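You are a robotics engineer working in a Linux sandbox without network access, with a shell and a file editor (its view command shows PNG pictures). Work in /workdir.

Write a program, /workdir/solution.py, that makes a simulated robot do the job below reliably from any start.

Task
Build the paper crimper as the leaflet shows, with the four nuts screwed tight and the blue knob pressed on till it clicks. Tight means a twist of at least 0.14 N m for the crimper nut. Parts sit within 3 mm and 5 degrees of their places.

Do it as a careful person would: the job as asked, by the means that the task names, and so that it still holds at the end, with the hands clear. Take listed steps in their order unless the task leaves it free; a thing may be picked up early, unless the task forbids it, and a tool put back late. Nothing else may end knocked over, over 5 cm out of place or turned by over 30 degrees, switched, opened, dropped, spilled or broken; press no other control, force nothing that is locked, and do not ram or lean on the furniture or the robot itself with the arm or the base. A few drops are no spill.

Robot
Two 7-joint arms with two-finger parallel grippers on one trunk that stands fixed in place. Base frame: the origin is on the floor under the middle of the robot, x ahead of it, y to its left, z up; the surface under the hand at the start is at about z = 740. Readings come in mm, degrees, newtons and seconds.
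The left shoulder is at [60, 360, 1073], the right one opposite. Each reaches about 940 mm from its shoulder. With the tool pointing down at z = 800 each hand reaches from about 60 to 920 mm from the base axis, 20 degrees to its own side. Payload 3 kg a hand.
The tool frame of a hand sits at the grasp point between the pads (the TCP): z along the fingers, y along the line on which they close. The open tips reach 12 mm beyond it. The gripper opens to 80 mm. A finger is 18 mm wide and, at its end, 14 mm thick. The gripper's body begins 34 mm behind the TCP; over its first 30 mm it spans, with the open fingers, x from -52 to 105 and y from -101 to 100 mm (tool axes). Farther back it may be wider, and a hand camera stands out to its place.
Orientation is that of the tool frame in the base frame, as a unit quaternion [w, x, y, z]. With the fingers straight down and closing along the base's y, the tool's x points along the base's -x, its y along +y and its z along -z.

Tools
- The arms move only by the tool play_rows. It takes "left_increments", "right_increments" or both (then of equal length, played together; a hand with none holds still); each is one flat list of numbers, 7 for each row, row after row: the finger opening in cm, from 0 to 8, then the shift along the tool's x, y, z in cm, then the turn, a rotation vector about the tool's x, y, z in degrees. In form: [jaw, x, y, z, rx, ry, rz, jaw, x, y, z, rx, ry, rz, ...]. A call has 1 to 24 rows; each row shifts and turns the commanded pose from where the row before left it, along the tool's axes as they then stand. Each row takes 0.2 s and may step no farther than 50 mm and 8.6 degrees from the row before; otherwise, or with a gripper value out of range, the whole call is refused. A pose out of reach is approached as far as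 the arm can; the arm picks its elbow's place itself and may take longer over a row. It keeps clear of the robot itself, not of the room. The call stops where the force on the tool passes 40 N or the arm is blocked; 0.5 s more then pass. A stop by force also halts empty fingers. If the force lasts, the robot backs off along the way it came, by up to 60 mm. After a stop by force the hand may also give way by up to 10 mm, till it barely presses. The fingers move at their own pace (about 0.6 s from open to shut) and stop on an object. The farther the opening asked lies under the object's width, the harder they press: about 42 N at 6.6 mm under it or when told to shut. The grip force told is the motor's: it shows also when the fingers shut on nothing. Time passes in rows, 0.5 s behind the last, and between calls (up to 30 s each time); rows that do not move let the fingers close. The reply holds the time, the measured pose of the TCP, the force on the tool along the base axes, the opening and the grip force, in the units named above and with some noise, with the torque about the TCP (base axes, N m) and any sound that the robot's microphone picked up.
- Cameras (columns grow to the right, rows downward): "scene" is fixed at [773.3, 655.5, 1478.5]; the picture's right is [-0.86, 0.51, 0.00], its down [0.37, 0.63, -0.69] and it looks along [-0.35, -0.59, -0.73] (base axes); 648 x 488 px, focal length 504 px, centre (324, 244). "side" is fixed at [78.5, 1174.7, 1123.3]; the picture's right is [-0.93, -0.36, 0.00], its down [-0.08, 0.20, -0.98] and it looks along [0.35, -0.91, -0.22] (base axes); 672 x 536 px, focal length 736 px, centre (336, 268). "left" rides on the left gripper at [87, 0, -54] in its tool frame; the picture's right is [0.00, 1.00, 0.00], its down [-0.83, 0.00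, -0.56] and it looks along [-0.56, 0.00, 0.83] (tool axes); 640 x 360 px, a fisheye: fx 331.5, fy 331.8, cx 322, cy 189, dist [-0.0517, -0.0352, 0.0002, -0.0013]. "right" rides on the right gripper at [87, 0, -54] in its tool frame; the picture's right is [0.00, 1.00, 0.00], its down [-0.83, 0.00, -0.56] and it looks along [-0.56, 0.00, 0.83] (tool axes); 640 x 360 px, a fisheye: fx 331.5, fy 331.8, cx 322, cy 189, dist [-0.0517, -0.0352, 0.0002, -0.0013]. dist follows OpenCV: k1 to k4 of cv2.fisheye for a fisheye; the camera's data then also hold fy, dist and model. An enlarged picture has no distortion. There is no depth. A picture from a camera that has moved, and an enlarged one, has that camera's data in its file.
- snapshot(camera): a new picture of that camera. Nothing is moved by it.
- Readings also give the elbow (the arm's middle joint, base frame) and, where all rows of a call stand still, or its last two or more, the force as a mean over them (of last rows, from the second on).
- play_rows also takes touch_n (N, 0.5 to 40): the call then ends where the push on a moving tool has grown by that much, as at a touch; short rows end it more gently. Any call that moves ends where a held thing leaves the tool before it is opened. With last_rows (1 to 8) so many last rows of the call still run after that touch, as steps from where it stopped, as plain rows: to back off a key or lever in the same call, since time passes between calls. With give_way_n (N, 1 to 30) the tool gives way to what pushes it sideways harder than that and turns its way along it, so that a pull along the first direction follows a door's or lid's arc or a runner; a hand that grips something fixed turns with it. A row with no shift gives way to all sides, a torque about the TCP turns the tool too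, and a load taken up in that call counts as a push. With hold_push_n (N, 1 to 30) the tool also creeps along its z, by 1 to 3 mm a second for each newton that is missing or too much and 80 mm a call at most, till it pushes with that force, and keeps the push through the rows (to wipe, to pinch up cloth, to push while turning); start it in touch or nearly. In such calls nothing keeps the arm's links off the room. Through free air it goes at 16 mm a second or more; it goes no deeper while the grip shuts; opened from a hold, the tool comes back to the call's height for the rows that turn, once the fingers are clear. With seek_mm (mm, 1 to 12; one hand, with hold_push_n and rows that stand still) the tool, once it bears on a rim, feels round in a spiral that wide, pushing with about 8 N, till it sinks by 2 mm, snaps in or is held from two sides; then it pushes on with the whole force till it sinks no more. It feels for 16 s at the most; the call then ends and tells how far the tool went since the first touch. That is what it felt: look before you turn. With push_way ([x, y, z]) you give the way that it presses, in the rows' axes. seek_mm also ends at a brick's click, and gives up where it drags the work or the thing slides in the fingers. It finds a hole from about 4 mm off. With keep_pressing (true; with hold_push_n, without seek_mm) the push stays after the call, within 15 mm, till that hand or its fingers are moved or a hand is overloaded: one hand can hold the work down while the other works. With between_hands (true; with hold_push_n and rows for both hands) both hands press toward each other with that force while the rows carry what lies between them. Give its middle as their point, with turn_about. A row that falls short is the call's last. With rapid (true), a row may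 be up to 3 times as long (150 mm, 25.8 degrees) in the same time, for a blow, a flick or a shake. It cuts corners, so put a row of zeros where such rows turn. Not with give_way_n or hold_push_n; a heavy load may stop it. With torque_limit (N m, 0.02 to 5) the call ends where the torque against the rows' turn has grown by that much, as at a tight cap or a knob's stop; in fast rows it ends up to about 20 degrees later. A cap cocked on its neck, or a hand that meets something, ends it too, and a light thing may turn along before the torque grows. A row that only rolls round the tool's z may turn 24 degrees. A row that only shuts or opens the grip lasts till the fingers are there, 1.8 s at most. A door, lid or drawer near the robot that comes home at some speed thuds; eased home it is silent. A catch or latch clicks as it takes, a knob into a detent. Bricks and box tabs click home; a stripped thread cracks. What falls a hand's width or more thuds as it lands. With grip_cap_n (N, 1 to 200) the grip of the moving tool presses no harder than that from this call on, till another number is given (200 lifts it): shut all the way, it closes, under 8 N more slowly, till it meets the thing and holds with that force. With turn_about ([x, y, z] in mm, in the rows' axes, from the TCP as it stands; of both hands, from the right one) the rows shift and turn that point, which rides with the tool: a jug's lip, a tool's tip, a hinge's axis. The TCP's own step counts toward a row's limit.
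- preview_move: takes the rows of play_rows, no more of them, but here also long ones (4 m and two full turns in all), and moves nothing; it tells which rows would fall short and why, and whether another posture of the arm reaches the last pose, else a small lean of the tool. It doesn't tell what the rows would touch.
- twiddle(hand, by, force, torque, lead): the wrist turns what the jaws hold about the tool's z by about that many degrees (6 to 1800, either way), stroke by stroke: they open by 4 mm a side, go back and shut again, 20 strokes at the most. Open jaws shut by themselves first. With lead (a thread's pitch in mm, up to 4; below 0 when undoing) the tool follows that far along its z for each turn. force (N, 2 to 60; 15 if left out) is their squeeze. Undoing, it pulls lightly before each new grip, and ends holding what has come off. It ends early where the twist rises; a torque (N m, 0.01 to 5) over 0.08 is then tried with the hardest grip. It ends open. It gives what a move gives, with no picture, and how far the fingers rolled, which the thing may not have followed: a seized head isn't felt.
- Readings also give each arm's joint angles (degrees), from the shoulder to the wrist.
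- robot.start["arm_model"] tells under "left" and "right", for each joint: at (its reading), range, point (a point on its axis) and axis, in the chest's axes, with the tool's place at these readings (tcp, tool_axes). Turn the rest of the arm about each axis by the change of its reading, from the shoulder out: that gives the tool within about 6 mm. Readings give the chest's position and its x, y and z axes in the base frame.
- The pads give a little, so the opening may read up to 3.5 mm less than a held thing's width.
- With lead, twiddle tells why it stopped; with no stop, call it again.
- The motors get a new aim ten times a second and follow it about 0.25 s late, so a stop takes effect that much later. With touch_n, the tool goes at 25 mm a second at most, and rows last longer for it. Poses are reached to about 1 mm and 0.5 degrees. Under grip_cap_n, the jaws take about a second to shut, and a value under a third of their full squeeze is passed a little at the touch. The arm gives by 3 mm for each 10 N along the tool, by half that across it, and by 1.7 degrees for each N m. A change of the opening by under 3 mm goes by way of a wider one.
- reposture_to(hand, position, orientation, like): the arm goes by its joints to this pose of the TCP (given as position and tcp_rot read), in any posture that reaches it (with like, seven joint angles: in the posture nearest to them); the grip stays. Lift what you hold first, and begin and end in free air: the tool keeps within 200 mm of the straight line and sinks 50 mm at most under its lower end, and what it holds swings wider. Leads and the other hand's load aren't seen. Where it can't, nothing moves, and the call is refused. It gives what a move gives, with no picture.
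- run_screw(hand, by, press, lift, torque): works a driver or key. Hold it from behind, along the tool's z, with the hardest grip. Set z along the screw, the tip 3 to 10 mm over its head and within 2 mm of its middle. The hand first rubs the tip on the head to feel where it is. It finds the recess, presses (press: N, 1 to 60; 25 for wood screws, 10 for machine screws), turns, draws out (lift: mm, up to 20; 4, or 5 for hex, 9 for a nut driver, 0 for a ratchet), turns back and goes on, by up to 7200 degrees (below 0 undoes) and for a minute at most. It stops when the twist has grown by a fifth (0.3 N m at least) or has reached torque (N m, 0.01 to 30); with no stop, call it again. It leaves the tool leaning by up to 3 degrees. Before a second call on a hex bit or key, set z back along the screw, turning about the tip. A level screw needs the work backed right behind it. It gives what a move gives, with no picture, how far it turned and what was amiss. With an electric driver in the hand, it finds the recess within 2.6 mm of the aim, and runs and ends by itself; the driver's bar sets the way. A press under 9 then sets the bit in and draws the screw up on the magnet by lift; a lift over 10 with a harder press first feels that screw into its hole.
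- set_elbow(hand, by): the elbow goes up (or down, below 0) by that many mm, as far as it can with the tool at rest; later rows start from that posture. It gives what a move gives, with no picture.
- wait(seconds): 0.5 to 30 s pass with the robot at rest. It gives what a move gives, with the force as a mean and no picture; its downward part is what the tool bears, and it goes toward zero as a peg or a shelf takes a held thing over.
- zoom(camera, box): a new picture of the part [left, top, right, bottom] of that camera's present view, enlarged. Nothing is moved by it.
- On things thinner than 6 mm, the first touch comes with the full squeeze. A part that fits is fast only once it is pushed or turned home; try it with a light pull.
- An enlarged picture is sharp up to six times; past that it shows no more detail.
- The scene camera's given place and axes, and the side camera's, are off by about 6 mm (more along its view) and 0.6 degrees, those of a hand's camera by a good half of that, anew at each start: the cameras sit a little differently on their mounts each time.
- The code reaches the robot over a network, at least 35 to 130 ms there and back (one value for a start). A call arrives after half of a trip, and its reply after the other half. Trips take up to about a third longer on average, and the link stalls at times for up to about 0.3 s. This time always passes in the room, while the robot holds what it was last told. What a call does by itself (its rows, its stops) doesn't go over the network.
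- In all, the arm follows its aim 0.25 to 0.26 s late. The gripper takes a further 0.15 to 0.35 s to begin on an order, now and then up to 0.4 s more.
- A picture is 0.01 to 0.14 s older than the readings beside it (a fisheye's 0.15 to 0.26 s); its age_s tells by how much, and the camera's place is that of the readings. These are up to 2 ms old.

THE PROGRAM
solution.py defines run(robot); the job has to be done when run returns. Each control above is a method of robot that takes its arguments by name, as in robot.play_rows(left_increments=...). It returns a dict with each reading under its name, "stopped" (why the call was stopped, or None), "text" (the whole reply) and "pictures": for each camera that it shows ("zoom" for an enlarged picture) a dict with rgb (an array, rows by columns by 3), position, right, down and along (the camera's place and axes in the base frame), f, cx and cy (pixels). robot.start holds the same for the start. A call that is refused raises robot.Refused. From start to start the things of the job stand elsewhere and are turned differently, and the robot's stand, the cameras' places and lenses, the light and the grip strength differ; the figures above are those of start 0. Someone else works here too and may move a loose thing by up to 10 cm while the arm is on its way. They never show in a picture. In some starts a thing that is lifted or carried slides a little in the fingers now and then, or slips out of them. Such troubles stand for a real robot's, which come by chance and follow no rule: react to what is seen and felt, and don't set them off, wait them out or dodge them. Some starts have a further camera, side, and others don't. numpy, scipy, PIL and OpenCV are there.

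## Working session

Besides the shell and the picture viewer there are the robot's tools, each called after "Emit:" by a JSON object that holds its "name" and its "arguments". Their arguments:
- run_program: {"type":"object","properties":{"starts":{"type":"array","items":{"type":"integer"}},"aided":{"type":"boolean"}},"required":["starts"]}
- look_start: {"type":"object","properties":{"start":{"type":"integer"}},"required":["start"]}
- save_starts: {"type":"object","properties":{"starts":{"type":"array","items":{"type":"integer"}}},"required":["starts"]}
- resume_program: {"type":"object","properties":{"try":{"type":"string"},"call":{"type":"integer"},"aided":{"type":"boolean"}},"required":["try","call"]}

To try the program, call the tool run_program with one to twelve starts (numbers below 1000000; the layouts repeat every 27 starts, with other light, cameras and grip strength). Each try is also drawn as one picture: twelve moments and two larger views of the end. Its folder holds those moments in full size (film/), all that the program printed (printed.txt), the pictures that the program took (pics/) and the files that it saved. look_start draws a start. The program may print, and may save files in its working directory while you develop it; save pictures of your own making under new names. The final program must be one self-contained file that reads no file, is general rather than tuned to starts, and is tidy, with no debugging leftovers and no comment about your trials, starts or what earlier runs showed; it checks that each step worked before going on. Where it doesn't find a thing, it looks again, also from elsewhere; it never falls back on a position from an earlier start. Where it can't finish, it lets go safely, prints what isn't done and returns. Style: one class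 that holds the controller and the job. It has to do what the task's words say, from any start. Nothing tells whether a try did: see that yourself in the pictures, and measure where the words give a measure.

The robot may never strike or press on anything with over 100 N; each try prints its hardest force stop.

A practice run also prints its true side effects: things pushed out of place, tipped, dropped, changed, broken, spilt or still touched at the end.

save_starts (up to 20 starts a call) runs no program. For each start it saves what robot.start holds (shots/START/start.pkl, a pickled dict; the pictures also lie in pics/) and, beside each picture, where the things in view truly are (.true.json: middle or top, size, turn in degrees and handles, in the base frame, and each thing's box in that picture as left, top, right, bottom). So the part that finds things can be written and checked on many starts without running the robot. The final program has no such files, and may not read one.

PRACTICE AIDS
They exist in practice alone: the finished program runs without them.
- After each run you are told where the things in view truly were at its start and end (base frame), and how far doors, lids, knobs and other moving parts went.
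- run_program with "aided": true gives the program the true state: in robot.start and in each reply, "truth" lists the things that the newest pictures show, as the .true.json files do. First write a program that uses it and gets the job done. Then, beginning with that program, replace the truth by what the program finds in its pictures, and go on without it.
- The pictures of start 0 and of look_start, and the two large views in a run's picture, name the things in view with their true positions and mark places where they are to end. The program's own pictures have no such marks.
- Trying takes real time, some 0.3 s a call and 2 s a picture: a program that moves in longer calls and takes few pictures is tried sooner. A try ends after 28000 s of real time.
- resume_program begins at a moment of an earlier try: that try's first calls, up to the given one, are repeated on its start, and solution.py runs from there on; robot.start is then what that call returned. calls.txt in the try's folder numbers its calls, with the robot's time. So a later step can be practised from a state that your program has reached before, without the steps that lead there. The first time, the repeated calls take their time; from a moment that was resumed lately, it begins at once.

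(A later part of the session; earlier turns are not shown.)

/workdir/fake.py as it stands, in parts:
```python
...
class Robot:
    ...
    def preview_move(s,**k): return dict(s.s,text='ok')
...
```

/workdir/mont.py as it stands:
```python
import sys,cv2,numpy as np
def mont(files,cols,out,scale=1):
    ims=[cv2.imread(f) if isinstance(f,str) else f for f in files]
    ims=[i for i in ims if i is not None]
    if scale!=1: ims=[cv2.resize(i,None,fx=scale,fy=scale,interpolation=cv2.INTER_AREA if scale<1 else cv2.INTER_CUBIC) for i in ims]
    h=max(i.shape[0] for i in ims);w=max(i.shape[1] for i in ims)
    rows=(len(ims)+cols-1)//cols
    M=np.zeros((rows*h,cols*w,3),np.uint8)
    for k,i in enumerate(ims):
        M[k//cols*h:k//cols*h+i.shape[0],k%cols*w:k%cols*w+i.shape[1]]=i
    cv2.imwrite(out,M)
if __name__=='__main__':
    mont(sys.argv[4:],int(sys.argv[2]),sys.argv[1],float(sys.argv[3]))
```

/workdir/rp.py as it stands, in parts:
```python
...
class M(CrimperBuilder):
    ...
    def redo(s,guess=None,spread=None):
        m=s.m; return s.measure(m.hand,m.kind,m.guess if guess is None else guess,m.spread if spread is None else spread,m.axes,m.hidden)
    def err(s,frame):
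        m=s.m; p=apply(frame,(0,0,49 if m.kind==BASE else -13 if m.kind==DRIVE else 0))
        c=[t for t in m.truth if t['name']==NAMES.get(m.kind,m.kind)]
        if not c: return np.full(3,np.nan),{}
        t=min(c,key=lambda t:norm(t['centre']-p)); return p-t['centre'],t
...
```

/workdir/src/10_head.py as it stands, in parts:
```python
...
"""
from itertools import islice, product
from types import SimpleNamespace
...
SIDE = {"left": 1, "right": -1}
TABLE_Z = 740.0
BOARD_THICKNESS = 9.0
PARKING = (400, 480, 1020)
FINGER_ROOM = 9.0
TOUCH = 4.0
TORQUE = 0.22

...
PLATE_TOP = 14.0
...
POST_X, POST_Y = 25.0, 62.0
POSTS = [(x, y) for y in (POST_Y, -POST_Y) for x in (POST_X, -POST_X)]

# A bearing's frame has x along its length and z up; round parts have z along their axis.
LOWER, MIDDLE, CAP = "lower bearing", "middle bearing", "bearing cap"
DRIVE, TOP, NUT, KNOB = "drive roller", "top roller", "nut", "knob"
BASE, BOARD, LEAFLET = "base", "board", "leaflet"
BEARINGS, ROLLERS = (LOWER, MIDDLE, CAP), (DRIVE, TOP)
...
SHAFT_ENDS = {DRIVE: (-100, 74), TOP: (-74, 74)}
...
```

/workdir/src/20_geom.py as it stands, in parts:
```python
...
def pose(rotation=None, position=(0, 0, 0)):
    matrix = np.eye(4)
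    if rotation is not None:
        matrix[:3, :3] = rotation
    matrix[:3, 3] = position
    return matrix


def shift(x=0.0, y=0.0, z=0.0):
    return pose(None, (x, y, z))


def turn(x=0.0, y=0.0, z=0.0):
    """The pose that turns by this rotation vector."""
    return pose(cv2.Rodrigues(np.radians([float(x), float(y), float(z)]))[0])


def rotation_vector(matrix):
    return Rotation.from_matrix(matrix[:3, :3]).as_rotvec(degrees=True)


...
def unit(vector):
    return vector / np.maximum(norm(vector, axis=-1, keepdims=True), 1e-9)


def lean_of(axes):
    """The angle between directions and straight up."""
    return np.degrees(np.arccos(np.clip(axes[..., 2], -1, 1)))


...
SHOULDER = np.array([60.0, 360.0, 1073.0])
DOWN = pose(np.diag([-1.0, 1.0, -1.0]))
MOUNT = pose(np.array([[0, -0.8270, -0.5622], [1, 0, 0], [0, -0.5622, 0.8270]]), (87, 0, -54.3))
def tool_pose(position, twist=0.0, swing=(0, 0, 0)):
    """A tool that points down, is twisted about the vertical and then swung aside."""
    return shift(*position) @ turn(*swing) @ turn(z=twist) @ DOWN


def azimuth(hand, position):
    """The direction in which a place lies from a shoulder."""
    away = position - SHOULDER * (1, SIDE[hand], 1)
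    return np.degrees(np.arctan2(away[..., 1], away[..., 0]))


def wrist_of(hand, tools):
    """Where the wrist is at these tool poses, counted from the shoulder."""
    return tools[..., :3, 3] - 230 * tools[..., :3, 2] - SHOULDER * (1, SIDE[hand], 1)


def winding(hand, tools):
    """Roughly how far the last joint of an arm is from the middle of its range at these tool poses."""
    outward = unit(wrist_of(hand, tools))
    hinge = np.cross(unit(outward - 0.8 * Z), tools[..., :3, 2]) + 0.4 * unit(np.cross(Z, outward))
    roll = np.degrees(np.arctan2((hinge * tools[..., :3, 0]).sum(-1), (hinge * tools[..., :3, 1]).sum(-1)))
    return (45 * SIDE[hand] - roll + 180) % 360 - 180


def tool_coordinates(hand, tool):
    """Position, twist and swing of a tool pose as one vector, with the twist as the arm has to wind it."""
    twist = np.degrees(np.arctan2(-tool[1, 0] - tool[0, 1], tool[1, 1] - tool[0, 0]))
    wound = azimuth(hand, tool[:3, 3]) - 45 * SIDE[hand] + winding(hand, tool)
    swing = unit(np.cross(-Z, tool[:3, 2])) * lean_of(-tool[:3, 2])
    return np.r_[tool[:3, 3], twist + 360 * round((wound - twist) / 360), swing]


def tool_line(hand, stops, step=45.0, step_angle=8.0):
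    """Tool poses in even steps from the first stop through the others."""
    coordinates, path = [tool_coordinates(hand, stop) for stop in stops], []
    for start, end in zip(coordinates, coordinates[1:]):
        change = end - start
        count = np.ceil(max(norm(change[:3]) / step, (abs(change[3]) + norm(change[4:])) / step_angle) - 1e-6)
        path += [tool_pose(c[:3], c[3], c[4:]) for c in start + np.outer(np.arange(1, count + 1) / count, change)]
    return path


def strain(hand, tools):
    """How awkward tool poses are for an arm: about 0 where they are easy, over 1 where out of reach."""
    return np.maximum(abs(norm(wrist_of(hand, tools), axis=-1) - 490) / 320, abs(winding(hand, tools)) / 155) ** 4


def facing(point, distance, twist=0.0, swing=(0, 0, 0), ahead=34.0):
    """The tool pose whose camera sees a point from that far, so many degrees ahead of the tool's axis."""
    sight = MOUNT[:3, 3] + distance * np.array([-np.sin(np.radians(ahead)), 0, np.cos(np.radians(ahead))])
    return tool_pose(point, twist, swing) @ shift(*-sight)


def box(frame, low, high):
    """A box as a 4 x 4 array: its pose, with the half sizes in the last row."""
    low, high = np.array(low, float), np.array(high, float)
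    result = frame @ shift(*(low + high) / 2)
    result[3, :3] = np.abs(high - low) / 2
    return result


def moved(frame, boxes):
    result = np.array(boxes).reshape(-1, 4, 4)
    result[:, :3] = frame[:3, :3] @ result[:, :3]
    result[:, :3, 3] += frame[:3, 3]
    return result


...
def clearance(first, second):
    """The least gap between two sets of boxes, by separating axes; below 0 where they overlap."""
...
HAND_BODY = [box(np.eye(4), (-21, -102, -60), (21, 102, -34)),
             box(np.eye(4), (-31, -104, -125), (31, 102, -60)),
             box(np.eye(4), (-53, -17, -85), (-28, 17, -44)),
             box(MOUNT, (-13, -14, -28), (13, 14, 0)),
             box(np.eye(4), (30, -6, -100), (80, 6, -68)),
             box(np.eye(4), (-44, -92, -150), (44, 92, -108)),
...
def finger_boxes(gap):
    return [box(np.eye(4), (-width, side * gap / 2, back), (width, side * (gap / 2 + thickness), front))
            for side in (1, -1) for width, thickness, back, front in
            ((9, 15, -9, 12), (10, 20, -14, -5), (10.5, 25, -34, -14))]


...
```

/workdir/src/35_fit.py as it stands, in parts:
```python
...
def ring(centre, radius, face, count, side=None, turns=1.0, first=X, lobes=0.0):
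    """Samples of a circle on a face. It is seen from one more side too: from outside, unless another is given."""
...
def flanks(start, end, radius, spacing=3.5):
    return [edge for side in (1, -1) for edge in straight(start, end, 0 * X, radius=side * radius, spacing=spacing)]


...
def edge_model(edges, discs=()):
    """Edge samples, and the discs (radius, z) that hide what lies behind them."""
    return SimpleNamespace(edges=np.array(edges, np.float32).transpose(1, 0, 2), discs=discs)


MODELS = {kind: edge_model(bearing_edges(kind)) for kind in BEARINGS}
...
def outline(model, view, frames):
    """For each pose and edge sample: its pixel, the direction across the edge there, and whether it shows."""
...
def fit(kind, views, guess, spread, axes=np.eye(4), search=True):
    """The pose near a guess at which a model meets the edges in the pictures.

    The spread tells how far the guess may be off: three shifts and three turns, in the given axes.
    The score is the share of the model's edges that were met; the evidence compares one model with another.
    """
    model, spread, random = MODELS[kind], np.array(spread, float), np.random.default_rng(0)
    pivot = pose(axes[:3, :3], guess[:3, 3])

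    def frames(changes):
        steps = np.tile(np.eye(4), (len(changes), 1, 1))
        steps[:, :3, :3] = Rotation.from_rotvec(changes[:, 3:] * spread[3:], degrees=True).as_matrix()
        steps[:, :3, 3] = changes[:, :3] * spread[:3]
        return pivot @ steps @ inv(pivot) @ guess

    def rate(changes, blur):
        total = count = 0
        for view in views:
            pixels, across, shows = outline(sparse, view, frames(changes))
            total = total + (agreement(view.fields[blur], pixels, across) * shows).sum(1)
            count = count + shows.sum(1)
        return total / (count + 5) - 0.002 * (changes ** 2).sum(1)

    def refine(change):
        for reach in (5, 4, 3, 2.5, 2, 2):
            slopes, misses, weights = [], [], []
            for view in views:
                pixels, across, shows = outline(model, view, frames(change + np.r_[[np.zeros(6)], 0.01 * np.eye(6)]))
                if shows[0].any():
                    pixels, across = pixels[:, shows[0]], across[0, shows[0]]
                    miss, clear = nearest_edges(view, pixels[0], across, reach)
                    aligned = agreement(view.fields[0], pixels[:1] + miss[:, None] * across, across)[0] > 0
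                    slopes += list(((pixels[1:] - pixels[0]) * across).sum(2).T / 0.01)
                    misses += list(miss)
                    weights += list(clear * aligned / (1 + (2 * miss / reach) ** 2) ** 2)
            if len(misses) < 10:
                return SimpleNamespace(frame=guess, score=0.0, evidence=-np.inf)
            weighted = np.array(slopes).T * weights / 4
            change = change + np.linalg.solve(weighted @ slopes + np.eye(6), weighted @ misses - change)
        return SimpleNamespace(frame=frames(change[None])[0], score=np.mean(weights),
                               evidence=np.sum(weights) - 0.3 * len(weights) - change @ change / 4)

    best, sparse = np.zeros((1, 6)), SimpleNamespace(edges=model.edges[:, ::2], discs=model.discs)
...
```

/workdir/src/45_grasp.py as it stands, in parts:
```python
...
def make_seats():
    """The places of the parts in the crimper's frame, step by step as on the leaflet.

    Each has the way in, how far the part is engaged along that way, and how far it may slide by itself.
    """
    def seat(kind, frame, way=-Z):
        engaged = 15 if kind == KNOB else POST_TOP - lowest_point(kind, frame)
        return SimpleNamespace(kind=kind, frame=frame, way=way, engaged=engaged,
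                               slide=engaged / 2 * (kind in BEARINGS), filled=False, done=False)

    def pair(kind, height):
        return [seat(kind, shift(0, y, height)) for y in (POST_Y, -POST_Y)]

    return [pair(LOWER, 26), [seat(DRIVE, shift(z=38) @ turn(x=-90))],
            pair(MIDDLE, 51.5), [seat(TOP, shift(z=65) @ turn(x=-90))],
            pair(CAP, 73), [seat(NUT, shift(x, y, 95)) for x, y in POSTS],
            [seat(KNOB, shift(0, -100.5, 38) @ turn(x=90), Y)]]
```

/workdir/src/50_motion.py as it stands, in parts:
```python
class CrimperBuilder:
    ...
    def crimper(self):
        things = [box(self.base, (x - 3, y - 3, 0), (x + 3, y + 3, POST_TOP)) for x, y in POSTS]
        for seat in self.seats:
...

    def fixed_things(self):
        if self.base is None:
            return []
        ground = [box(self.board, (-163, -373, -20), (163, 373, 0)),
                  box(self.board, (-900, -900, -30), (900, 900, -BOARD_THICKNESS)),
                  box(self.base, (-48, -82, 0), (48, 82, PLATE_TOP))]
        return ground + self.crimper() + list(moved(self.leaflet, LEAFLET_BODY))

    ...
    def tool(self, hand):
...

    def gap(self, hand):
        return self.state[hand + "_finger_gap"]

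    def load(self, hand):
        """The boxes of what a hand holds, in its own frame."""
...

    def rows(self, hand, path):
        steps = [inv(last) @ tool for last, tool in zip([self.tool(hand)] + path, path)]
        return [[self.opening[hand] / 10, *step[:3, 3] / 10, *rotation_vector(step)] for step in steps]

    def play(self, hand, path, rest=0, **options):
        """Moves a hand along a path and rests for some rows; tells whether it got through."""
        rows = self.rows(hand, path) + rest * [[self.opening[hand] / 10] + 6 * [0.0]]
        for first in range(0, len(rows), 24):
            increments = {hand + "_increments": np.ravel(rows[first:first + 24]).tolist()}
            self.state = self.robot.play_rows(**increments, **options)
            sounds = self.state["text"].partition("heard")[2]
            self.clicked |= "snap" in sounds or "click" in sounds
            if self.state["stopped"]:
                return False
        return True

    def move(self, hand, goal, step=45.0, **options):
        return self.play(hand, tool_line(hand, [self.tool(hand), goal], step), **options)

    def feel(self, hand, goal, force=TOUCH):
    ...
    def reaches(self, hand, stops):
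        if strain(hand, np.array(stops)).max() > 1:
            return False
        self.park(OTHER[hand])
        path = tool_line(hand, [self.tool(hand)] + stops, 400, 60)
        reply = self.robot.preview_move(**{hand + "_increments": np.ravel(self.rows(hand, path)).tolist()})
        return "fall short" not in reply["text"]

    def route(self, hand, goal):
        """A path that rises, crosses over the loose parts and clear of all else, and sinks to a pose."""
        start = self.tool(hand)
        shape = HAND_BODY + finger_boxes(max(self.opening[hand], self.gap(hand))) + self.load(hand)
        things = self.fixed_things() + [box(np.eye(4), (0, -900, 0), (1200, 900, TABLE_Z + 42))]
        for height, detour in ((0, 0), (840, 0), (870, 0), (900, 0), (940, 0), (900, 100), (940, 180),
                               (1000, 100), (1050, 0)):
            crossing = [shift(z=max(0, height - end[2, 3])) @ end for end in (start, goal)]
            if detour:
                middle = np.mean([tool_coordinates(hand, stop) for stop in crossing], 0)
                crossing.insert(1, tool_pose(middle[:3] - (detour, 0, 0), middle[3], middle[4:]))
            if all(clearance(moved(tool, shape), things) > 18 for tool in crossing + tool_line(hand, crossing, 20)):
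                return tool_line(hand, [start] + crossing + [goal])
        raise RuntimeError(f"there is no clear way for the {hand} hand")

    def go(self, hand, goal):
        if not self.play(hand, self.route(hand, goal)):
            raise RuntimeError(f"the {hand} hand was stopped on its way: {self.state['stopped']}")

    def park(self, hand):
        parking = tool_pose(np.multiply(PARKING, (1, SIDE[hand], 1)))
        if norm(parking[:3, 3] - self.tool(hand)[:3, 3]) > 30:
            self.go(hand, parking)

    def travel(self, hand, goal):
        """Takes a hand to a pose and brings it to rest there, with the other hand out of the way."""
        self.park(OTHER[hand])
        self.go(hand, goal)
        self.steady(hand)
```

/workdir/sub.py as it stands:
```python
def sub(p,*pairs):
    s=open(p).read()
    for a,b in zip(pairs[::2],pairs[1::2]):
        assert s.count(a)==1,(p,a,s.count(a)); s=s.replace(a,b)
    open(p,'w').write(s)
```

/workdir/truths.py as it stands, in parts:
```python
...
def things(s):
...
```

View /workdir/v/a.jpg

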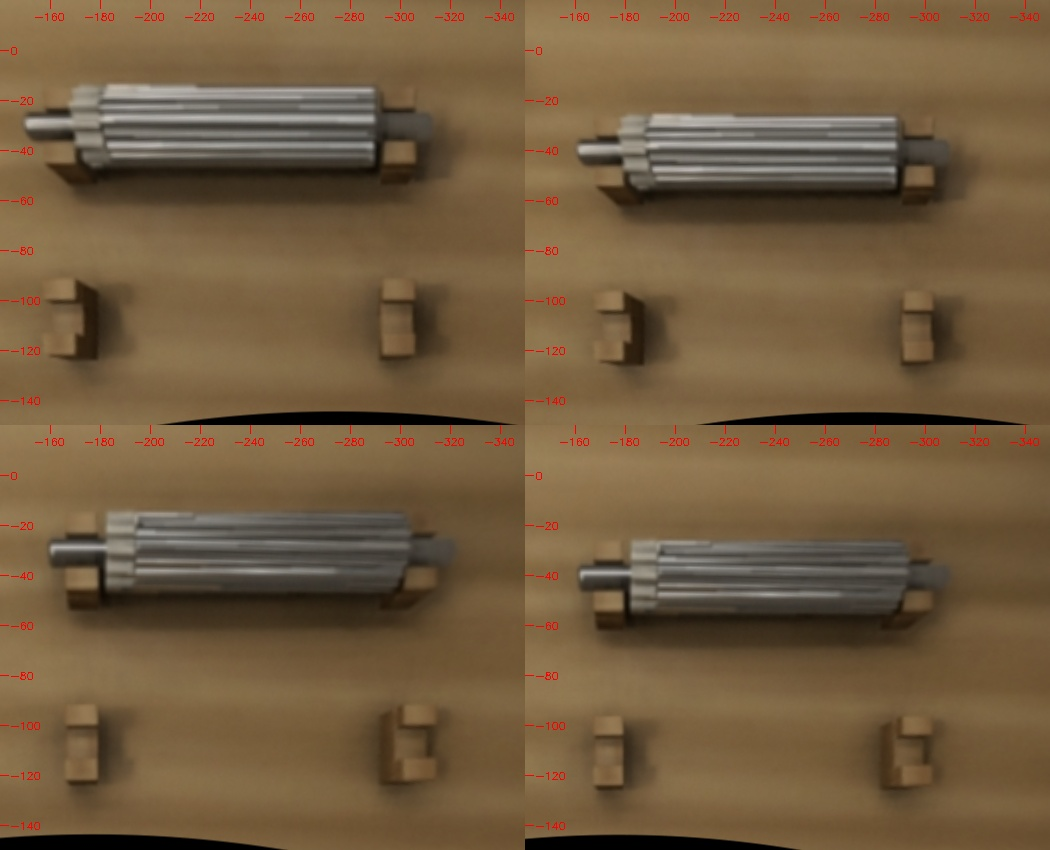

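```bash
cd /workdir && for s in 1 6 12; do echo "== $s"; grep -E "STEP tighten|twiddle fingers rolled: [1-9]|height_in|SETBACK|joint . at|joint ., . at" runs/015_start$s/log.txt | awk '/STEP tighten/{p=1} p' | grep -v "row 1 (row 1" | sed 's/text twiddle //; s/  */ /g' | cut -c1-170 | head -60; done; python - <<'E'
from truths import things
S=set()
for n in range(27):
    T=things(n); g=lambda k:[t for t in T if k in t['name']]
    b=g('base')[0]['centre']; S.add((b[0],b[1]))
    try: print(n,b[:2],[ (t['centre'][0]-b[0],t['centre'][1]-b[1]) for t in g('roller')],end=' | ')
    except Exception as e: print(n,e)
E
```

```text
== 1
[ 431 491.5] STEP tighten nut cpu 69 wall 822
[ 435 494.9] height_in 7.7
[ 439 564.3] fingers rolled: 1110.0 | strokes: 7
[ 445 573.1] height_in 4.5
[ 449 644.4] fingers rolled: 1110.0 | strokes: 7
[ 455 653.1] height_in 1.8
[ 459 695.0] fingers rolled: 214.0 | strokes: 5 | stopped: the twist at the wrist rose to the torque asked for
[ 463 698.2] height_in 1.7
[ 509 743.7] STEP tighten nut cpu 76 wall 1341
[ 514 748.3] height_in 7.3
[ 518 820.1] fingers rolled: 1110.0 | strokes: 7
[ 524 828.9] height_in 4.3
[ 528 899.0] fingers rolled: 1100.0 | strokes: 7
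[ 533 907.0] height_in 1.5
[ 537 959.2] fingers rolled: 419.0 | strokes: 6 | stopped: the twist at the wrist rose to the torque asked for
[ 541 961.8] height_in 1.5
[ 585 1007.2] STEP tighten nut cpu 84 wall 2030
[ 589 1009.4] height_in 7.3
[ 593 1079.9] fingers rolled: 1120.0 | strokes: 7
[ 598 1088.1] height_in 4.3
[ 602 1158.4] fingers rolled: 1120.0 | strokes: 7
[ 607 1166.6] height_in 1.8
[ 611 1215.2] fingers rolled: 225.0 | strokes: 6 | stopped: the twist at the wrist rose to the torque asked for
[ 615 1218.8] height_in 1.8
[ 659 1262.4] STEP tighten nut cpu 92 wall 2713
[ 663 1265.8] height_in 7.1
[ 667 1335.6] fingers rolled: 1110.0 | strokes: 7
[ 673 1344.4] height_in 4.3
[ 677 1422.0] fingers rolled: 1065.0 | strokes: 8 | stopped: the twist at the wrist rose to the torque asked for
[ 682 1429.0] height_in 1.4
[ 762 1541.0] height_in -0.8
== 6
[ 426 468.3] STEP tighten nut cpu 69 wall 793
[ 431 470.7] height_in 7.6
[ 435 540.9] fingers rolled: 1120.0 | strokes: 7
[ 440 549.0] height_in 4.7
[ 444 619.2] fingers rolled: 1120.0 | strokes: 7
[ 450 628.0] height_in 1.7
[ 454 696.6] fingers rolled: 940.0 | strokes: 6
[ 459 704.7] height_in 2.0
[ 463 773.8] fingers rolled: 940.0 | strokes: 6
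[ 468 781.8] height_in 1.9
[ 472 857.6] fingers rolled: 941.0 | strokes: 8
[ 478 866.6] height_in 2.1
[ 482 942.5] fingers rolled: 941.0 | strokes: 8
[ 488 951.7] height_in 2.0
[ 492 994.8] fingers rolled: 308.0 | strokes: 6 | stopped: the twist at the wrist rose to the torque asked for
[ 492 994.8] SETBACK a nut does not get tight
[ 492 994.8] STEP tighten nut cpu 75 wall 2164
[ 496 998.5] height_in 2.1
[ 500 1071.9] fingers rolled: 940.0 | strokes: 7
[ 505 1079.9] height_in 1.9
[ 509 1129.9] fingers rolled: 397.0 | strokes: 6 | stopped: the twist at the wrist rose to the torque asked for
[ 513 1132.4] height_in 2.0
[ 558 1176.3] STEP tighten nut cpu 82 wall 2639
[ 562 1179.2] height_in 7.5
[ 566 1247.4] fingers rolled: 1020.0 | strokes: 7
[ 570 1252.5] height_in 4.9
[ 574 1321.4] fingers rolled: 1020.0 | strokes: 7
[ 579 1327.2] height_in 2.1
[ 583 1361.2] fingers rolled: 248.0 | strokes: 4 | stopped: the twist at the wrist rose to the torque asked for
[ 587 1364.9] height_in 1.9
[ 622 1397.4] STEP tighten nut cpu 88 wall 3207
[ 626 1400.8] height_in 7.0
[ 630 1469.2] fingers rolled: 1020.0 | strokes: 7
[ 635 1475.1] height_in 4.4
[ 639 1542.7] fingers rolled: 1020.0 | strokes: 7
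[ 644 1548.6] height_in 1.6
[ 648 1609.0] fingers rolled: 568.0 | strokes: 6 | stopped: the twist at the wrist rose to the torque asked for
[ 653 1612.6] height_in 1.4
[ 670 1628.0] SETBACK the nut is no longer where it was
[ 723 1674.9] STEP tighten nut cpu 101 wall 4122
[ 729 1684.8] height_in 7.5
[ 733 1752.4] fingers rolled: 1010.0 | strokes: 7
[ 737 1757.1] height_in 4.8
[ 741 1825.8] fingers rolled: 1010.0 | strokes: 7
[ 745 1830.5] height_in 2.1
[ 749 1874.2] fingers rolled: 341.0 | strokes: 5 | stopped: the twist at the wrist rose to the torque asked for
[ 753 1876.7] height_in 1.6
[ 803 1944.5] height_in 0.1
== 12
[ 526 608.0] STEP tighten nut cpu 87 wall 1072
[ 530 611.8] height_in 7.8
[ 540 689.8] height_in 4.8
[ 549 767.9] height_in 1.9
[ 557 822.8] height_in 2.1
[ 565 869.5] height_in 2.1
[ 573 911.0] height_in 1.9
[ 610 950.6] STEP tighten nut cpu 96 wall 1854
[ 615 955.3] height_in 7.6
[ 620 1027.1] text play_rows right hand out of reach, approached as far as the arm can: row 7 (row 7: joint 7 at its end (1 is at the shoulder); short by 0.0 mm and 6.0 d
[ 624 1028.7] height_in 5.4
[ 636 1039.9] height_in 5.6
[ 648 1051.5] height_in 5.5
[ 660 1063.1] height_in 5.4
[ 672 1074.5] height_in 5.8
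[ 684 1085.9] height_in 5.6
[ 691 1094.4] SETBACK a nut does not get tight
[ 691 1094.4] STEP tighten nut cpu 100 wall 2192
[ 696 1097.2] height_in 5.6
[ 708 1108.9] height_in 5.5
[ 720 1120.5] height_in 5.5
[ 732 1132.2] height_in 5.6
[ 744 1144.0] height_in 5.6
[ 756 1155.6] height_in 5.6
[ 768 1167.2] height_in 5.5
[ 775 1176.0] SETBACK a nut does not get tight
[ 775 1176.0] STEP tighten nut cpu 105 wall 2315
[ 780 1178.8] height_in 5.6
[ 792 1190.4] height_in 5.6
[ 804 1202.3] height_in 5.5
[ 816 1213.9] height_in 5.6
[ 828 1225.5] height_in 5.6
[ 840 1236.9] height_in 5.6
[ 852 1248.7] height_in 5.6
[ 859 1257.2] SETBACK a nut does not get tight
[ 887 1278.7] STEP tighten nut cpu 122 wall 2479
[ 893 1295.4] height_in 5.6
[ 905 1307.0] height_in 5.5
[ 917 1318.5] height_in 5.4
[ 929 1329.6] height_in 5.2
[ 941 1341.2] height_in 5.3
[ 953 1352.8] height_in 5.2
[ 965 1364.3] height_in 5.1
[ 972 1373.0] SETBACK a nut does not get tight
0 [548.0, -80.0] [(-110.0, -248.0), (-40.0, -235.0)] | 1 [548.0, 20.0] [(-110.0, -248.0), (-40.0, -235.0)] | 2 [498.0, -30.0] [(-110.0, -248.0), (-40.0, -235.0)] | 3 [448.0, -30.0] [(-110.0, -248.0), (-40.0, -235.0)] | 4 [548.0, -80.0] [(-110.0, -248.0), (-40.0, -235.0)] | 5 [548.0, -80.0] [(-110.0, -248.0), (-40.0, -235.0)] | 6 [598.0, -180.0] [(-110.0, -248.0), (-40.0, -235.0)] | 7 [448.0, -30.0] [(-110.0, -248.0), (-40.0, -235.0)] | 8 [648.0, -30.0] [(-110.0, -248.0), (-40.0, -235.0)] | 9 [498.0, -180.0] [(-110.0, -248.0), (-40.0, -235.0)] | 10 [448.0, -30.0] [(-110.0, -248.0), (-40.0, -235.0)] | 11 [448.0, -80.0] [(-110.0, -248.0), (-40.0, -235.0)] | 12 [448.0, -30.0] [(-110.0, -248.0), (-40.0, -235.0)] | 13 [448.0, -30.0] [(-110.0, -248.0), (-40.0, -235.0)] | 14 [448.0, -30.0] [(-110.0, -248.0), (-40.0, -235.0)] | 15 [448.0, -30.0] [(-110.0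, -248.0), (-40.0, -235.0)] | 16 [448.0, -30.0] [(-110.0, -248.0), (-40.0, -235.0)] | 17 [598.0, -30.0] [(-110.0, -248.0), (-40.0, -235.0)] | 18 [498.0, -30.0] [(-110.0, -248.0), (-40.0, -235.0)] | 19 [548.0, -180.0] [(-110.0, -248.0), (-40.0, -235.0)] | 20 [498.0, -80.0] [(-110.0, -248.0), (-40.0, -235.0)] | 21 [448.0, -80.0] [(-110.0, -248.0), (-40.0, -235.0)] | 22 [498.0, -130.0] [(-110.0, -248.0), (-40.0, -235.0)] | 23 [598.0, -130.0] [(-110.0, -248.0), (-40.0, -235.0)] | 24 [498.0, -130.0] [(-110.0, -248.0), (-40.0, -235.0)] | 25 [598.0, -130.0] [(-110.0, -248.0), (-40.0, -235.0)] | 26 [498.0, -130.0] [(-110.0, -248.0), (-40.0, -235.0)] | 
```

```bash
cd /workdir && cp -r src src_015 && python - <<'E'
from sub import sub
sub('src/10_head.py',
'''PARKING = (400, 480, 1020)
''','''ROUTE_STEP, ROUTE_TURN = 42.0, 7.5
''',
'TORQUE = 0.22','TORQUE = 0.19',
'''POSTS = [(x, y) for y in (POST_Y, -POST_Y) for x in (POST_X, -POST_X)]
''','''POSTS = [(x, y) for y in (POST_Y, -POST_Y) for x in (POST_X, -POST_X)]
# The board bears four forks for the rollers, and a wall stands to its right.
FORKS = list(product((-40, -110), (-174, -296)))
WALL_Y = -610.0
''')
s=open('src/20_geom.py').read()
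a=s.index('def wrist_of'); b=s.index('def facing')
s=s[:a]+'''def wrist_of(hand, tools):
    """Roughly where the wrist is at these tool poses, counted from the shoulder, and how its hinge lies."""
    along = tools[..., :3, 2]
    flange = tools[..., :3, 3] - 207 * along - SHOULDER * (1, SIDE[hand], 1)
    hinge = np.cross(unit(unit(flange) - 0.8 * Z), along) + 0.4 * unit(np.cross(Z, flange))
    return flange - 88 * unit(np.cross(along, hinge)), hinge


def winding(hand, tools):
    """Roughly how far the last joint of an arm is from the middle of its range at these tool poses."""
    hinge = wrist_of(hand, tools)[1]
    roll = np.degrees(np.arctan2((hinge * tools[..., :3, 0]).sum(-1), (hinge * tools[..., :3, 1]).sum(-1)))
    return (45 * SIDE[hand] - roll + 180) % 360 - 180


def strain(hand, tools):
    """How awkward tool poses are for an arm: about 0 where they are easy, over 1 where out of reach."""
    wrist = wrist_of(hand, tools)[0]
    stretch, cramp = (norm(wrist, axis=-1) - 420) / 300, (420 - norm(wrist[..., :2], axis=-1)) / CRAMP[hand]
    return np.max([stretch, cramp, abs(winding(hand, tools)) / 155], axis=0) ** 4


def tool_coordinates(hand, tool, wound=None):
    """Position, twist and swing of a tool pose as one vector, with the twist as the arm has to wind it."""
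    twist = np.degrees(np.arctan2(-tool[1, 0] - tool[0, 1], tool[1, 1] - tool[0, 0]))
    about = azimuth(hand, tool[:3, 3]) - 45 * SIDE[hand] + (winding(hand, tool) if wound is None else wound)
    swing = unit(np.cross(-Z, tool[:3, 2])) * lean_of(-tool[:3, 2])
    return np.r_[tool[:3, 3], twist + 360 * round((about - twist) / 360), swing]


def tool_line(stops, step=ROUTE_STEP, step_angle=ROUTE_TURN):
    """Tool poses in even steps from the first of these coordinates through the others."""
    path = []
    for start, end in zip(stops, stops[1:]):
        change = end - start
        count = np.ceil(max(norm(change[:3]) / step, (abs(change[3]) + norm(change[4:])) / step_angle) - 1e-6)
        path += [tool_pose(c[:3], c[3], c[4:]) for c in start + np.outer(np.arange(1, count + 1) / count, change)]
    return path


def crossing(hand, start, end, height, detour):
    """Coordinates above a start and an end and in between, in a bow that keeps away from the shoulder."""
    ends = np.array([start, end])
    ends[:, 2] = np.maximum(ends[:, 2], height)
    stops = np.linspace(*ends, 2 + bool(detour) + int(norm((end - start)[:2]) / 160))
    stops[:, 0] -= detour * np.sin(np.linspace(0, np.pi, len(stops)))
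    away = stops[:, :2] - SHOULDER[:2] * (1, SIDE[hand])
    radii = norm(away, axis=1)
    stops[:, :2] += unit(away) * np.maximum(np.linspace(*np.minimum(radii[[0, -1]], 400), len(stops)) - radii, 0)[:, None]
    return list(stops)


'''+s[b:]
s=s.replace('''DOWN = pose(np.diag''','''# How much nearer to its shoulder than is easy a wrist may come. The right elbow has no room to give way.
CRAMP = {"left": 270, "right": 200}
DOWN = pose(np.diag''')
open('src/20_geom.py','w').write(s)

sub('src/50_motion.py',
'''                  box(self.base, (-48, -82, 0), (48, 82, PLATE_TOP))]
        return ground + self.crimper()''','''                  box(self.board, (-900, WALL_Y - 100, 0), (900, WALL_Y, 900)),
                  box(self.base, (-48, -82, 0), (48, 82, PLATE_TOP))]
        forks = [box(self.board, (x - 16, y - 8, 0), (x + 16, y + 8, 22)) for x, y in FORKS]
        return ground + forks + self.crimper()''',
'''    def gap(self, hand):
''','''    def coordinates(self, hand, tool=None):
        """The coordinates of a hand, or of a pose that it takes without unwinding its wrist."""
        wound = SIDE[hand] * (self.state[hand + "_joint angles"][6] + 45)
        return tool_coordinates(hand, self.tool(hand) if tool is None else tool, wound)

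    def gap(self, hand):
''',
'''    def move(self, hand, goal, step=45.0, **options):
        return self.play(hand, tool_line(hand, [self.tool(hand), goal], step), **options)
''','''    def move(self, hand, goal, step=ROUTE_STEP, **options):
        return self.play(hand, tool_line([self.coordinates(hand), self.coordinates(hand, goal)], step), **options)
''',
'''        path = tool_line(hand, [self.tool(hand)] + stops, 400, 60)
''','''        start, first, *others = [self.coordinates(hand)] + [tool_coordinates(hand, stop) for stop in stops]
        path = tool_line([start, *crossing(hand, start, first, 900, 0), first, *others], 400, 60)
''')
s=open('src/50_motion.py').read()
a=s.index('    def route('); b=s.index('    def travel(')
s=s[:a]+'''    def route(self, hand, goal):
        """A path that rises, crosses over the loose parts and clear of all else, and sinks to a pose."""
        start, end = self.coordinates(hand), tool_coordinates(hand, goal)
        shape = HAND_BODY + finger_boxes(max(self.opening[hand], self.gap(hand))) + self.load(hand)
        things = self.fixed_things() + [box(np.eye(4), (0, -900, 0), (1200, 900, TABLE_Z + 42))]
        for height, detour in ((0, 0), (840, 0), (870, 0), (900, 0), (940, 0), (900, 100), (940, 180),
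                               (1000, 100), (1050, 0)):
            stops = crossing(hand, start, end, height, detour)
            if all(clearance(moved(tool, shape), things) > 18 for tool in tool_line([stops[0] + 0.01] + stops, 20)):
                return tool_line([start, *stops, end])
        raise RuntimeError(f"there is no clear way for the {hand} hand")

    def raise_elbow(self, hand):
        """Brings an elbow back over its arm, for it wanders sideways, toward the wall, as the hand turns."""
        joints = np.array(self.state[hand + "_joint angles"])
        if abs(joints[2]) > 14 and strain(hand, self.tool(hand)) < 1:
            with suppress(self.robot.Refused):
                self.state = self.robot.reposture_to(
                    hand=hand, position=self.state[hand + "_position"], orientation=self.state[hand + "_tcp_rot"],
                    like=(joints + joints[2] * np.array([1.2, 0, -1.2, 0, 0, 0, 0])).tolist())

    def go(self, hand, goal):
        path = self.route(hand, goal)
        for first in range(0, len(path), 8):
            leg = path[first:first + 8]
            self.move(hand, leg[0]) if norm(rotation_vector(inv(self.tool(hand)) @ leg[0])) > 8.5 else None
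            if not self.play(hand, leg):
                raise RuntimeError(f"the {hand} hand was stopped on its way: {self.state['stopped']}")
            self.raise_elbow(hand)
        miss = inv(self.tool(hand)) @ goal
        if norm(miss[:3, 3]) > 12 or norm(rotation_vector(miss)) > 4:
            raise RuntimeError(f"the {hand} hand did not get where it was sent")

    def park(self, hand):
        wall = WALL_Y + (20 if self.board is None else self.board[1, 3])
        parking = tool_pose((400, 480, 1020) if hand == "left" else (450, max(-480, wall + 200), 1020))
        if norm(parking[:3, 3] - self.tool(hand)[:3, 3]) > 30:
            self.go(hand, parking)

'''+s[b:]
open('src/50_motion.py','w').write(s)
sub('src/10_head.py','from itertools','from contextlib import suppress\nfrom itertools')
E
sed -n '/def go/,/def park/p' src/50_motion.py
```

```text
    def go(self, hand, goal):
        path = self.route(hand, goal)
        for first in range(0, len(path), 8):
            leg = path[first:first + 8]
            self.move(hand, leg[0]) if norm(rotation_vector(inv(self.tool(hand)) @ leg[0])) > 8.5 else None
            if not self.play(hand, leg):
                raise RuntimeError(f"the {hand} hand was stopped on its way: {self.state['stopped']}")
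            self.raise_elbow(hand)
        miss = inv(self.tool(hand)) @ goal
        if norm(miss[:3, 3]) > 12 or norm(rotation_vector(miss)) > 4:
            raise RuntimeError(f"the {hand} hand did not get where it was sent")

    def park(self, hand):
```

```bash
cd /workdir && python - <<'E'
from sub import sub
s=open('src/20_geom.py').read()
a=s.index('def tool_line'); b=s.index('def crossing')
s=s[:a]+'''def even_steps(stops, step, step_angle=8.0):
    """Coordinates in even steps from the first stop through the others."""
    path = []
    for start, end in zip(stops, stops[1:]):
        change = end - start
        count = np.ceil(max(norm(change[:3]) / step, (abs(change[3]) + norm(change[4:])) / step_angle) - 1e-6)
        path += list(start + np.outer(np.arange(1, count + 1) / count, change))
    return path


def tools_at(path):
    return [tool_pose(coordinates[:3], coordinates[3], coordinates[4:]) for coordinates in path]


'''+s[b:]
open('src/20_geom.py','w').write(s)
sub('src/10_head.py','ROUTE_STEP, ROUTE_TURN = 42.0, 7.5\n','')
sub('src/50_motion.py',
'''    def rows(self, hand, path):
        steps = [inv(last) @ tool for last, tool in zip([self.tool(hand)] + path, path)]
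''','''    def rows(self, hand, stops, step, step_angle=8.4):
        """The rows that take a hand from where it is through these coordinates."""
        path = tools_at(even_steps([self.coordinates(hand), *stops], step, step_angle))
        steps = [inv(last) @ tool for last, tool in zip([self.tool(hand)] + path, path)]
''',
'''    def play(self, hand, path, rest=0, **options):
        """Moves a hand along a path and rests for some rows; tells whether it got through."""
        rows = self.rows(hand, path) + rest''','''    def play(self, hand, stops, step=49.0, rest=0, **options):
        """Moves a hand through some coordinates and rests for some rows; tells whether it got through."""
        rows = self.rows(hand, stops, step) + rest''',
'''    def move(self, hand, goal, step=ROUTE_STEP, **options):
        return self.play(hand, tool_line([self.coordinates(hand), self.coordinates(hand, goal)], step), **options)
''','''    def move(self, hand, goal, **options):
        return self.play(hand, [self.coordinates(hand, goal)], **options)
''',
'''        start, first, *others = [self.coordinates(hand)] + [tool_coordinates(hand, stop) for stop in stops]
        path = tool_line([start, *crossing(hand, start, first, 900, 0), first, *others], 400, 60)
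        reply = self.robot.preview_move(**{hand + "_increments": np.ravel(self.rows(hand, path)).tolist()})
''','''        stops = [tool_coordinates(hand, stop) for stop in stops]
        rows = self.rows(hand, crossing(hand, self.coordinates(hand), stops[0], 900, 0) + stops, 400, 60)
        reply = self.robot.preview_move(**{hand + "_increments": np.ravel(rows).tolist()})
''',
'''"""A path that rises''','''"""The coordinates of a path that rises''',
'''            if all(clearance(moved(tool, shape), things) > 18 for tool in tool_line([stops[0] + 0.01] + stops, 20)):
                return tool_line([start, *stops, end])
''','''            if all(clearance(moved(tool, shape), things) > 18 for tool in tools_at(stops + even_steps(stops, 20))):
                return even_steps([start, *stops, end], 43, 7.5)
''',
'''            leg = path[first:first + 8]
            self.move(hand, leg[0]) if norm(rotation_vector(inv(self.tool(hand)) @ leg[0])) > 8.5 else None
            if not self.play(hand, leg):
''','''            if not self.play(hand, path[first:first + 8]):
''')
# fit normalisation, roller model
sub('src/35_fit.py',
'''    pivot = pose(axes[:3, :3], guess[:3, 3])
''','''    pivot = pose(axes[:3, :3], guess[:3, 3])
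    expected = 0.8 * sum(outline(model, view, guess[None])[2].sum() for view in views)
''',
'return total / (count + 5) -','return total / (np.maximum(count, expected / 2) + 5) -',
'''        return SimpleNamespace(frame=frames(change[None])[0], score=np.mean(weights),
                               evidence=np.sum(weights) - 0.3 * len(weights) - change @ change / 4)
''','''        met, count = np.sum(weights), max(len(weights), expected)
        return SimpleNamespace(frame=frames(change[None])[0], score=met / count,
                               evidence=met - 0.3 * count - change @ change / 4)
''')
sub('src/45_grasp.py','''[seat(KNOB, shift(0, -100.5, 38) @ turn(x=90), Y)]]''','''[seat(KNOB, shift(0, -100.5, 38) @ turn(x=90) @ turn(z=15), Y)]]''')
E
cat > t_roll.py <<'E'
from rp import *
import itertools
def model(kind,root,flank,rr):
    gear = [(point, direction, outward, outward, 0 * X) for point, direction, _, outward, _ in ring(43 * Z, 12.5, Z, 40)]
    edges = gear + flanks(-51 * Z, 51 * Z, 13.1, spacing=10)
    for end, tip in zip((-Z, Z), SHAFT_ENDS[kind]):
        edges += flanks(flank * end, tip * Z - 2 * end, 4.9, spacing=1.5)
        edges += ring(52.8 * end, rr, end, 40) + ring(tip * Z - 0.3 * end, 4.5, end, 18)
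        if root: edges+=[(p,d,o,o,r) for p,d,_,o,r in ring(root*end,5,end,30)]
    return edge_model(edges,[(12, 52.8), (12, -52.8)])
Ms=[M(f) for f in sorted(glob.glob('runs/01[345]_*/m*.pkl'))if pickle.load(open(f,'rb'))['kind'] in ROLLERS]
H=[m for m in Ms if m.m.spread[1]==0.3 and m.m.spread[0]==2 and norm(m.err(m.m.guess)[0])<6]
print(len(Ms),len(H))
for root,flank,rr in ((0,68,12.5),(52.9,68,12.5),(52.9,55,12.5),(52.9,55,12.1),(52.9,55,12.9)):
    for k in ROLLERS: MODELS[k]=model(k,root,flank,rr)
    for spread in (1,4):
        E=[];S=[]
        for m in H:
            r=m.redo(spread=(2 * spread, 0.3, spread, 0.4, 2.5 * spread, 0.4)); e=m.err(r.frame)[0]; E.append(e@m.m.tool[:3,:3]); S.append(r.score)
        E=np.array(E); print(root,flank,rr,spread,'mean',E.mean(0),'sd',E.std(0),'max',abs(E).max(0),'score',np.round(np.percentile(S,[0,25,50,100]),2).tolist())
print('guess',np.array([m.err(m.m.guess)[0]@m.m.tool[:3,:3] for m in H]).T)
E
python t_roll.py
```

```text
Traceback (most recent call last):
  File "/workdir/t_roll.py", line 11, in <module>
    Ms=[M(f) for f in sorted(glob.glob('runs/01[345]_*/m*.pkl'))if pickle.load(open(f,'rb'))['kind'] in ROLLERS]
                                                                   ~~~~~~~~~~~~~~~~~~~~~~~~~^^^^^^^^
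KeyError: 'kind'
```

```bash
cd /workdir && sed -i "s/\['kind'\] in ROLLERS/.get('kind') in ROLLERS/" t_roll.py && python t_roll.py
```

```text
95 30
0 68 12.5 1 mean [ 1.1  0.  -1.5] sd [0.5 0.3 0.7] max [2.6 0.7 4.1] score [0.31, 0.36, 0.4, 0.62]
0 68 12.5 4 mean [ 1.2  0.  -2.5] sd [0.5 0.3 0.8] max [2.6 0.7 4.5] score [0.31, 0.38, 0.43, 0.61]
52.9 68 12.5 1 mean [ 1.1  0.  -1.3] sd [0.5 0.3 0.7] max [2.6 0.7 3.9] score [0.31, 0.4, 0.43, 0.61]
52.9 68 12.5 4 mean [ 0.7  0.  -2. ] sd [2.7 0.4 1.3] max [13.7  0.9  3.6] score [0.31, 0.4, 0.43, 0.62]
52.9 55 12.5 1 mean [ 1.1  0.  -1.2] sd [0.4 0.3 0.7] max [2.5 0.7 3.9] score [0.34, 0.46, 0.51, 0.67]
52.9 55 12.5 4 mean [ 1.1  0.  -1.9] sd [0.5 0.3 0.9] max [2.5 0.7 3.5] score [0.34, 0.48, 0.51, 0.67]
52.9 55 12.1 1 mean [ 1.   0.  -1.3] sd [0.5 0.3 0.7] max [2.3 0.7 3.7] score [0.32, 0.44, 0.48, 0.65]
52.9 55 12.1 4 mean [ 0.9  0.  -1.4] sd [1.  0.4 1.9] max [3.7 1.  7.5] score [0.34, 0.44, 0.49, 0.66]
52.9 55 12.9 1 mean [ 0.9  0.  -1.3] sd [0.5 0.3 0.7] max [2.3 0.7 4. ] score [0.36, 0.48, 0.53, 0.63]
52.9 55 12.9 4 mean [ 0.9  0.  -2.2] sd [0.5 0.3 1. ] max [2.5 0.7 4.1] score [0.37, 0.5, 0.54, 0.65]
guess [[ 1.4  0.3  0.4  0.8  0.3  1.5  0.2  1.2  1.1  0.2  1.   0.7  0.7  0.8  0.2  1.3  1.4  0.3  0.9  0.2 -0.2  0.6  1.   1.3  1.4  1.1  0.8  1.5  0.5  0.4]
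 [-0.4 -0.1 -0.1  0.4 -0.6  0.6  0.6  0.4  0.1  0.1  0.3  0.4  0.3  0.  -0.3  0.4 -0.2  0.3 -0.1  0.   0.1 -0.4 -0.  -0.1  0.2  0.4  0.   0.3 -0.6  0.2]
 [-2.6 -0.7 -1.6 -4.3 -0.7 -2.8 -0.5 -1.3 -1.2 -1.4 -0.9 -0.1 -0.1 -0.7 -0.7 -0.8 -1.8 -0.7 -0.2 -0.8 -0.7 -1.6 -1.5 -1.7 -1.3 -0.9 -1.6 -0.7 -1.6 -1. ]]
```

```bash
cd /workdir && cat > t_roll.py <<'E'
from rp import *
def model(kind,e=52.8,t=0,rs=5.0,rr=12.9,rf=13.4,rt=4.6,flank=55):
    gear = [(point, direction, outward, outward, 0 * X) for point, direction, _, outward, _ in ring(43 * Z, rr, Z, 40)]
    edges = gear + flanks(-51 * Z, 51 * Z, rf, spacing=10)
    for end, tip in zip((-Z, Z), SHAFT_ENDS[kind]):
        edges += flanks(flank * end, tip * Z - 2 * end, rs, spacing=2.5)
        edges += ring(e * end, rr, end, 40) + ring(tip * Z +(t- 0.3) * end, rt, end, 18)
        edges+=[(p,d,o,o,r) for p,d,_,o,r in ring((e+.1)*end,rs,end,24)]
    return edge_model(edges,[(12, e), (12, -e)])
Ms=[M(f) for f in sorted(glob.glob('runs/01[345]_*/m*.pkl'))if pickle.load(open(f,'rb')).get('kind') in ROLLERS]
Ms=[m for m in Ms if norm(m.err(m.m.guess)[0])<6]
G={'hand':[m for m in Ms if m.m.spread[1]==0.3 and m.m.spread[0]==2],'pick':[m for m in Ms if m.m.spread[0]==1.5],'seat':[m for m in Ms if abs(m.m.spread[2]-3.7)<.01]}
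for kw in ({},dict(e=53.3,t=.5),dict(e=53.3,t=1),dict(e=53.8,t=1),dict(e=53.3,t=1,rs=5.1,rr=13.1)):
    for k in ROLLERS: MODELS[k]=model(k,**kw)
    for g,H in G.items():
        E=[];S=[]
        for m in H:
            r=m.redo(); e=m.err(r.frame)[0]; E.append(e@m.m.tool[:3,:3]); S.append(r.score)
        E=np.array(E); print(kw,g,len(H),'mean',E.mean(0),'sd',E.std(0),'max',abs(E).max(0),'score',np.round(np.percentile(S,[0,25,50,100]),2).tolist())
E
python t_roll.py
```

```text
{} hand 30 mean [ 0.7  0.  -1.1] sd [0.5 0.3 0.7] max [2.2 0.7 3.8] score [0.35, 0.49, 0.53, 0.64]
{} pick 28 mean [ 0.5  0.1 -0.5] sd [0.2 0.3 0.3] max [0.9 0.7 1.6] score [0.4, 0.47, 0.49, 0.58]
{} seat 16 mean [ 0.9 -0.  -0.8] sd [0.5 0.3 0.6] max [1.8 0.7 1.8] score [0.41, 0.45, 0.49, 0.54]
{'e': 53.3, 't': 0.5} hand 30 mean [ 0.2  0.  -1.1] sd [0.4 0.3 0.7] max [1.6 0.7 3.8] score [0.36, 0.49, 0.53, 0.64]
{'e': 53.3, 't': 0.5} pick 28 mean [ 0.1  0.  -0.4] sd [0.3 0.3 0.3] max [0.8 0.7 1.5] score [0.42, 0.46, 0.48, 0.58]
{'e': 53.3, 't': 0.5} seat 16 mean [ 0.6 -0.  -0.8] sd [0.6 0.4 0.7] max [2.  0.6 2.2] score [0.41, 0.44, 0.47, 0.52]
{'e': 53.3, 't': 1} hand 30 mean [-0.  0. -1.] sd [0.5 0.3 0.6] max [1.2 0.7 3.6] score [0.34, 0.46, 0.51, 0.64]
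{'e': 53.3, 't': 1} pick 28 mean [-0.1  0.  -0.2] sd [0.3 0.3 0.4] max [0.7 0.7 1.5] score [0.39, 0.44, 0.47, 0.57]
{'e': 53.3, 't': 1} seat 16 mean [ 0.6 -0.  -0.8] sd [0.6 0.3 0.8] max [1.6 0.6 1.6] score [0.41, 0.42, 0.45, 0.51]
{'e': 53.8, 't': 1} hand 30 mean [-0.3  0.  -1.1] sd [0.4 0.3 0.7] max [1.2 0.7 3.8] score [0.37, 0.48, 0.52, 0.62]
{'e': 53.8, 't': 1} pick 28 mean [-0.4  0.  -0.3] sd [0.2 0.3 0.3] max [1.  0.7 1.4] score [0.4, 0.43, 0.46, 0.57]
{'e': 53.8, 't': 1} seat 16 mean [ 0.4 -0.  -0.8] sd [0.6 0.4 0.7] max [1.8 0.7 2.1] score [0.39, 0.42, 0.45, 0.49]
{'e': 53.3, 't': 1, 'rs': 5.1, 'rr': 13.1} hand 30 mean [-0.4  0.  -0.9] sd [0.4 0.3 0.7] max [1.1 0.7 3.6] score [0.34, 0.47, 0.5, 0.62]
{'e': 53.3, 't': 1, 'rs': 5.1, 'rr': 13.1} pick 28 mean [-0.1  0.  -0.1] sd [0.3 0.3 0.4] max [0.7 0.7 1.7] score [0.39, 0.43, 0.47, 0.58]
{'e': 53.3, 't': 1, 'rs': 5.1, 'rr': 13.1} seat 16 mean [ 0.7 -0.1 -0.5] sd [0.6 0.4 0.8] max [1.6 0.6 1.5] score [0.4, 0.43, 0.45, 0.5]
```

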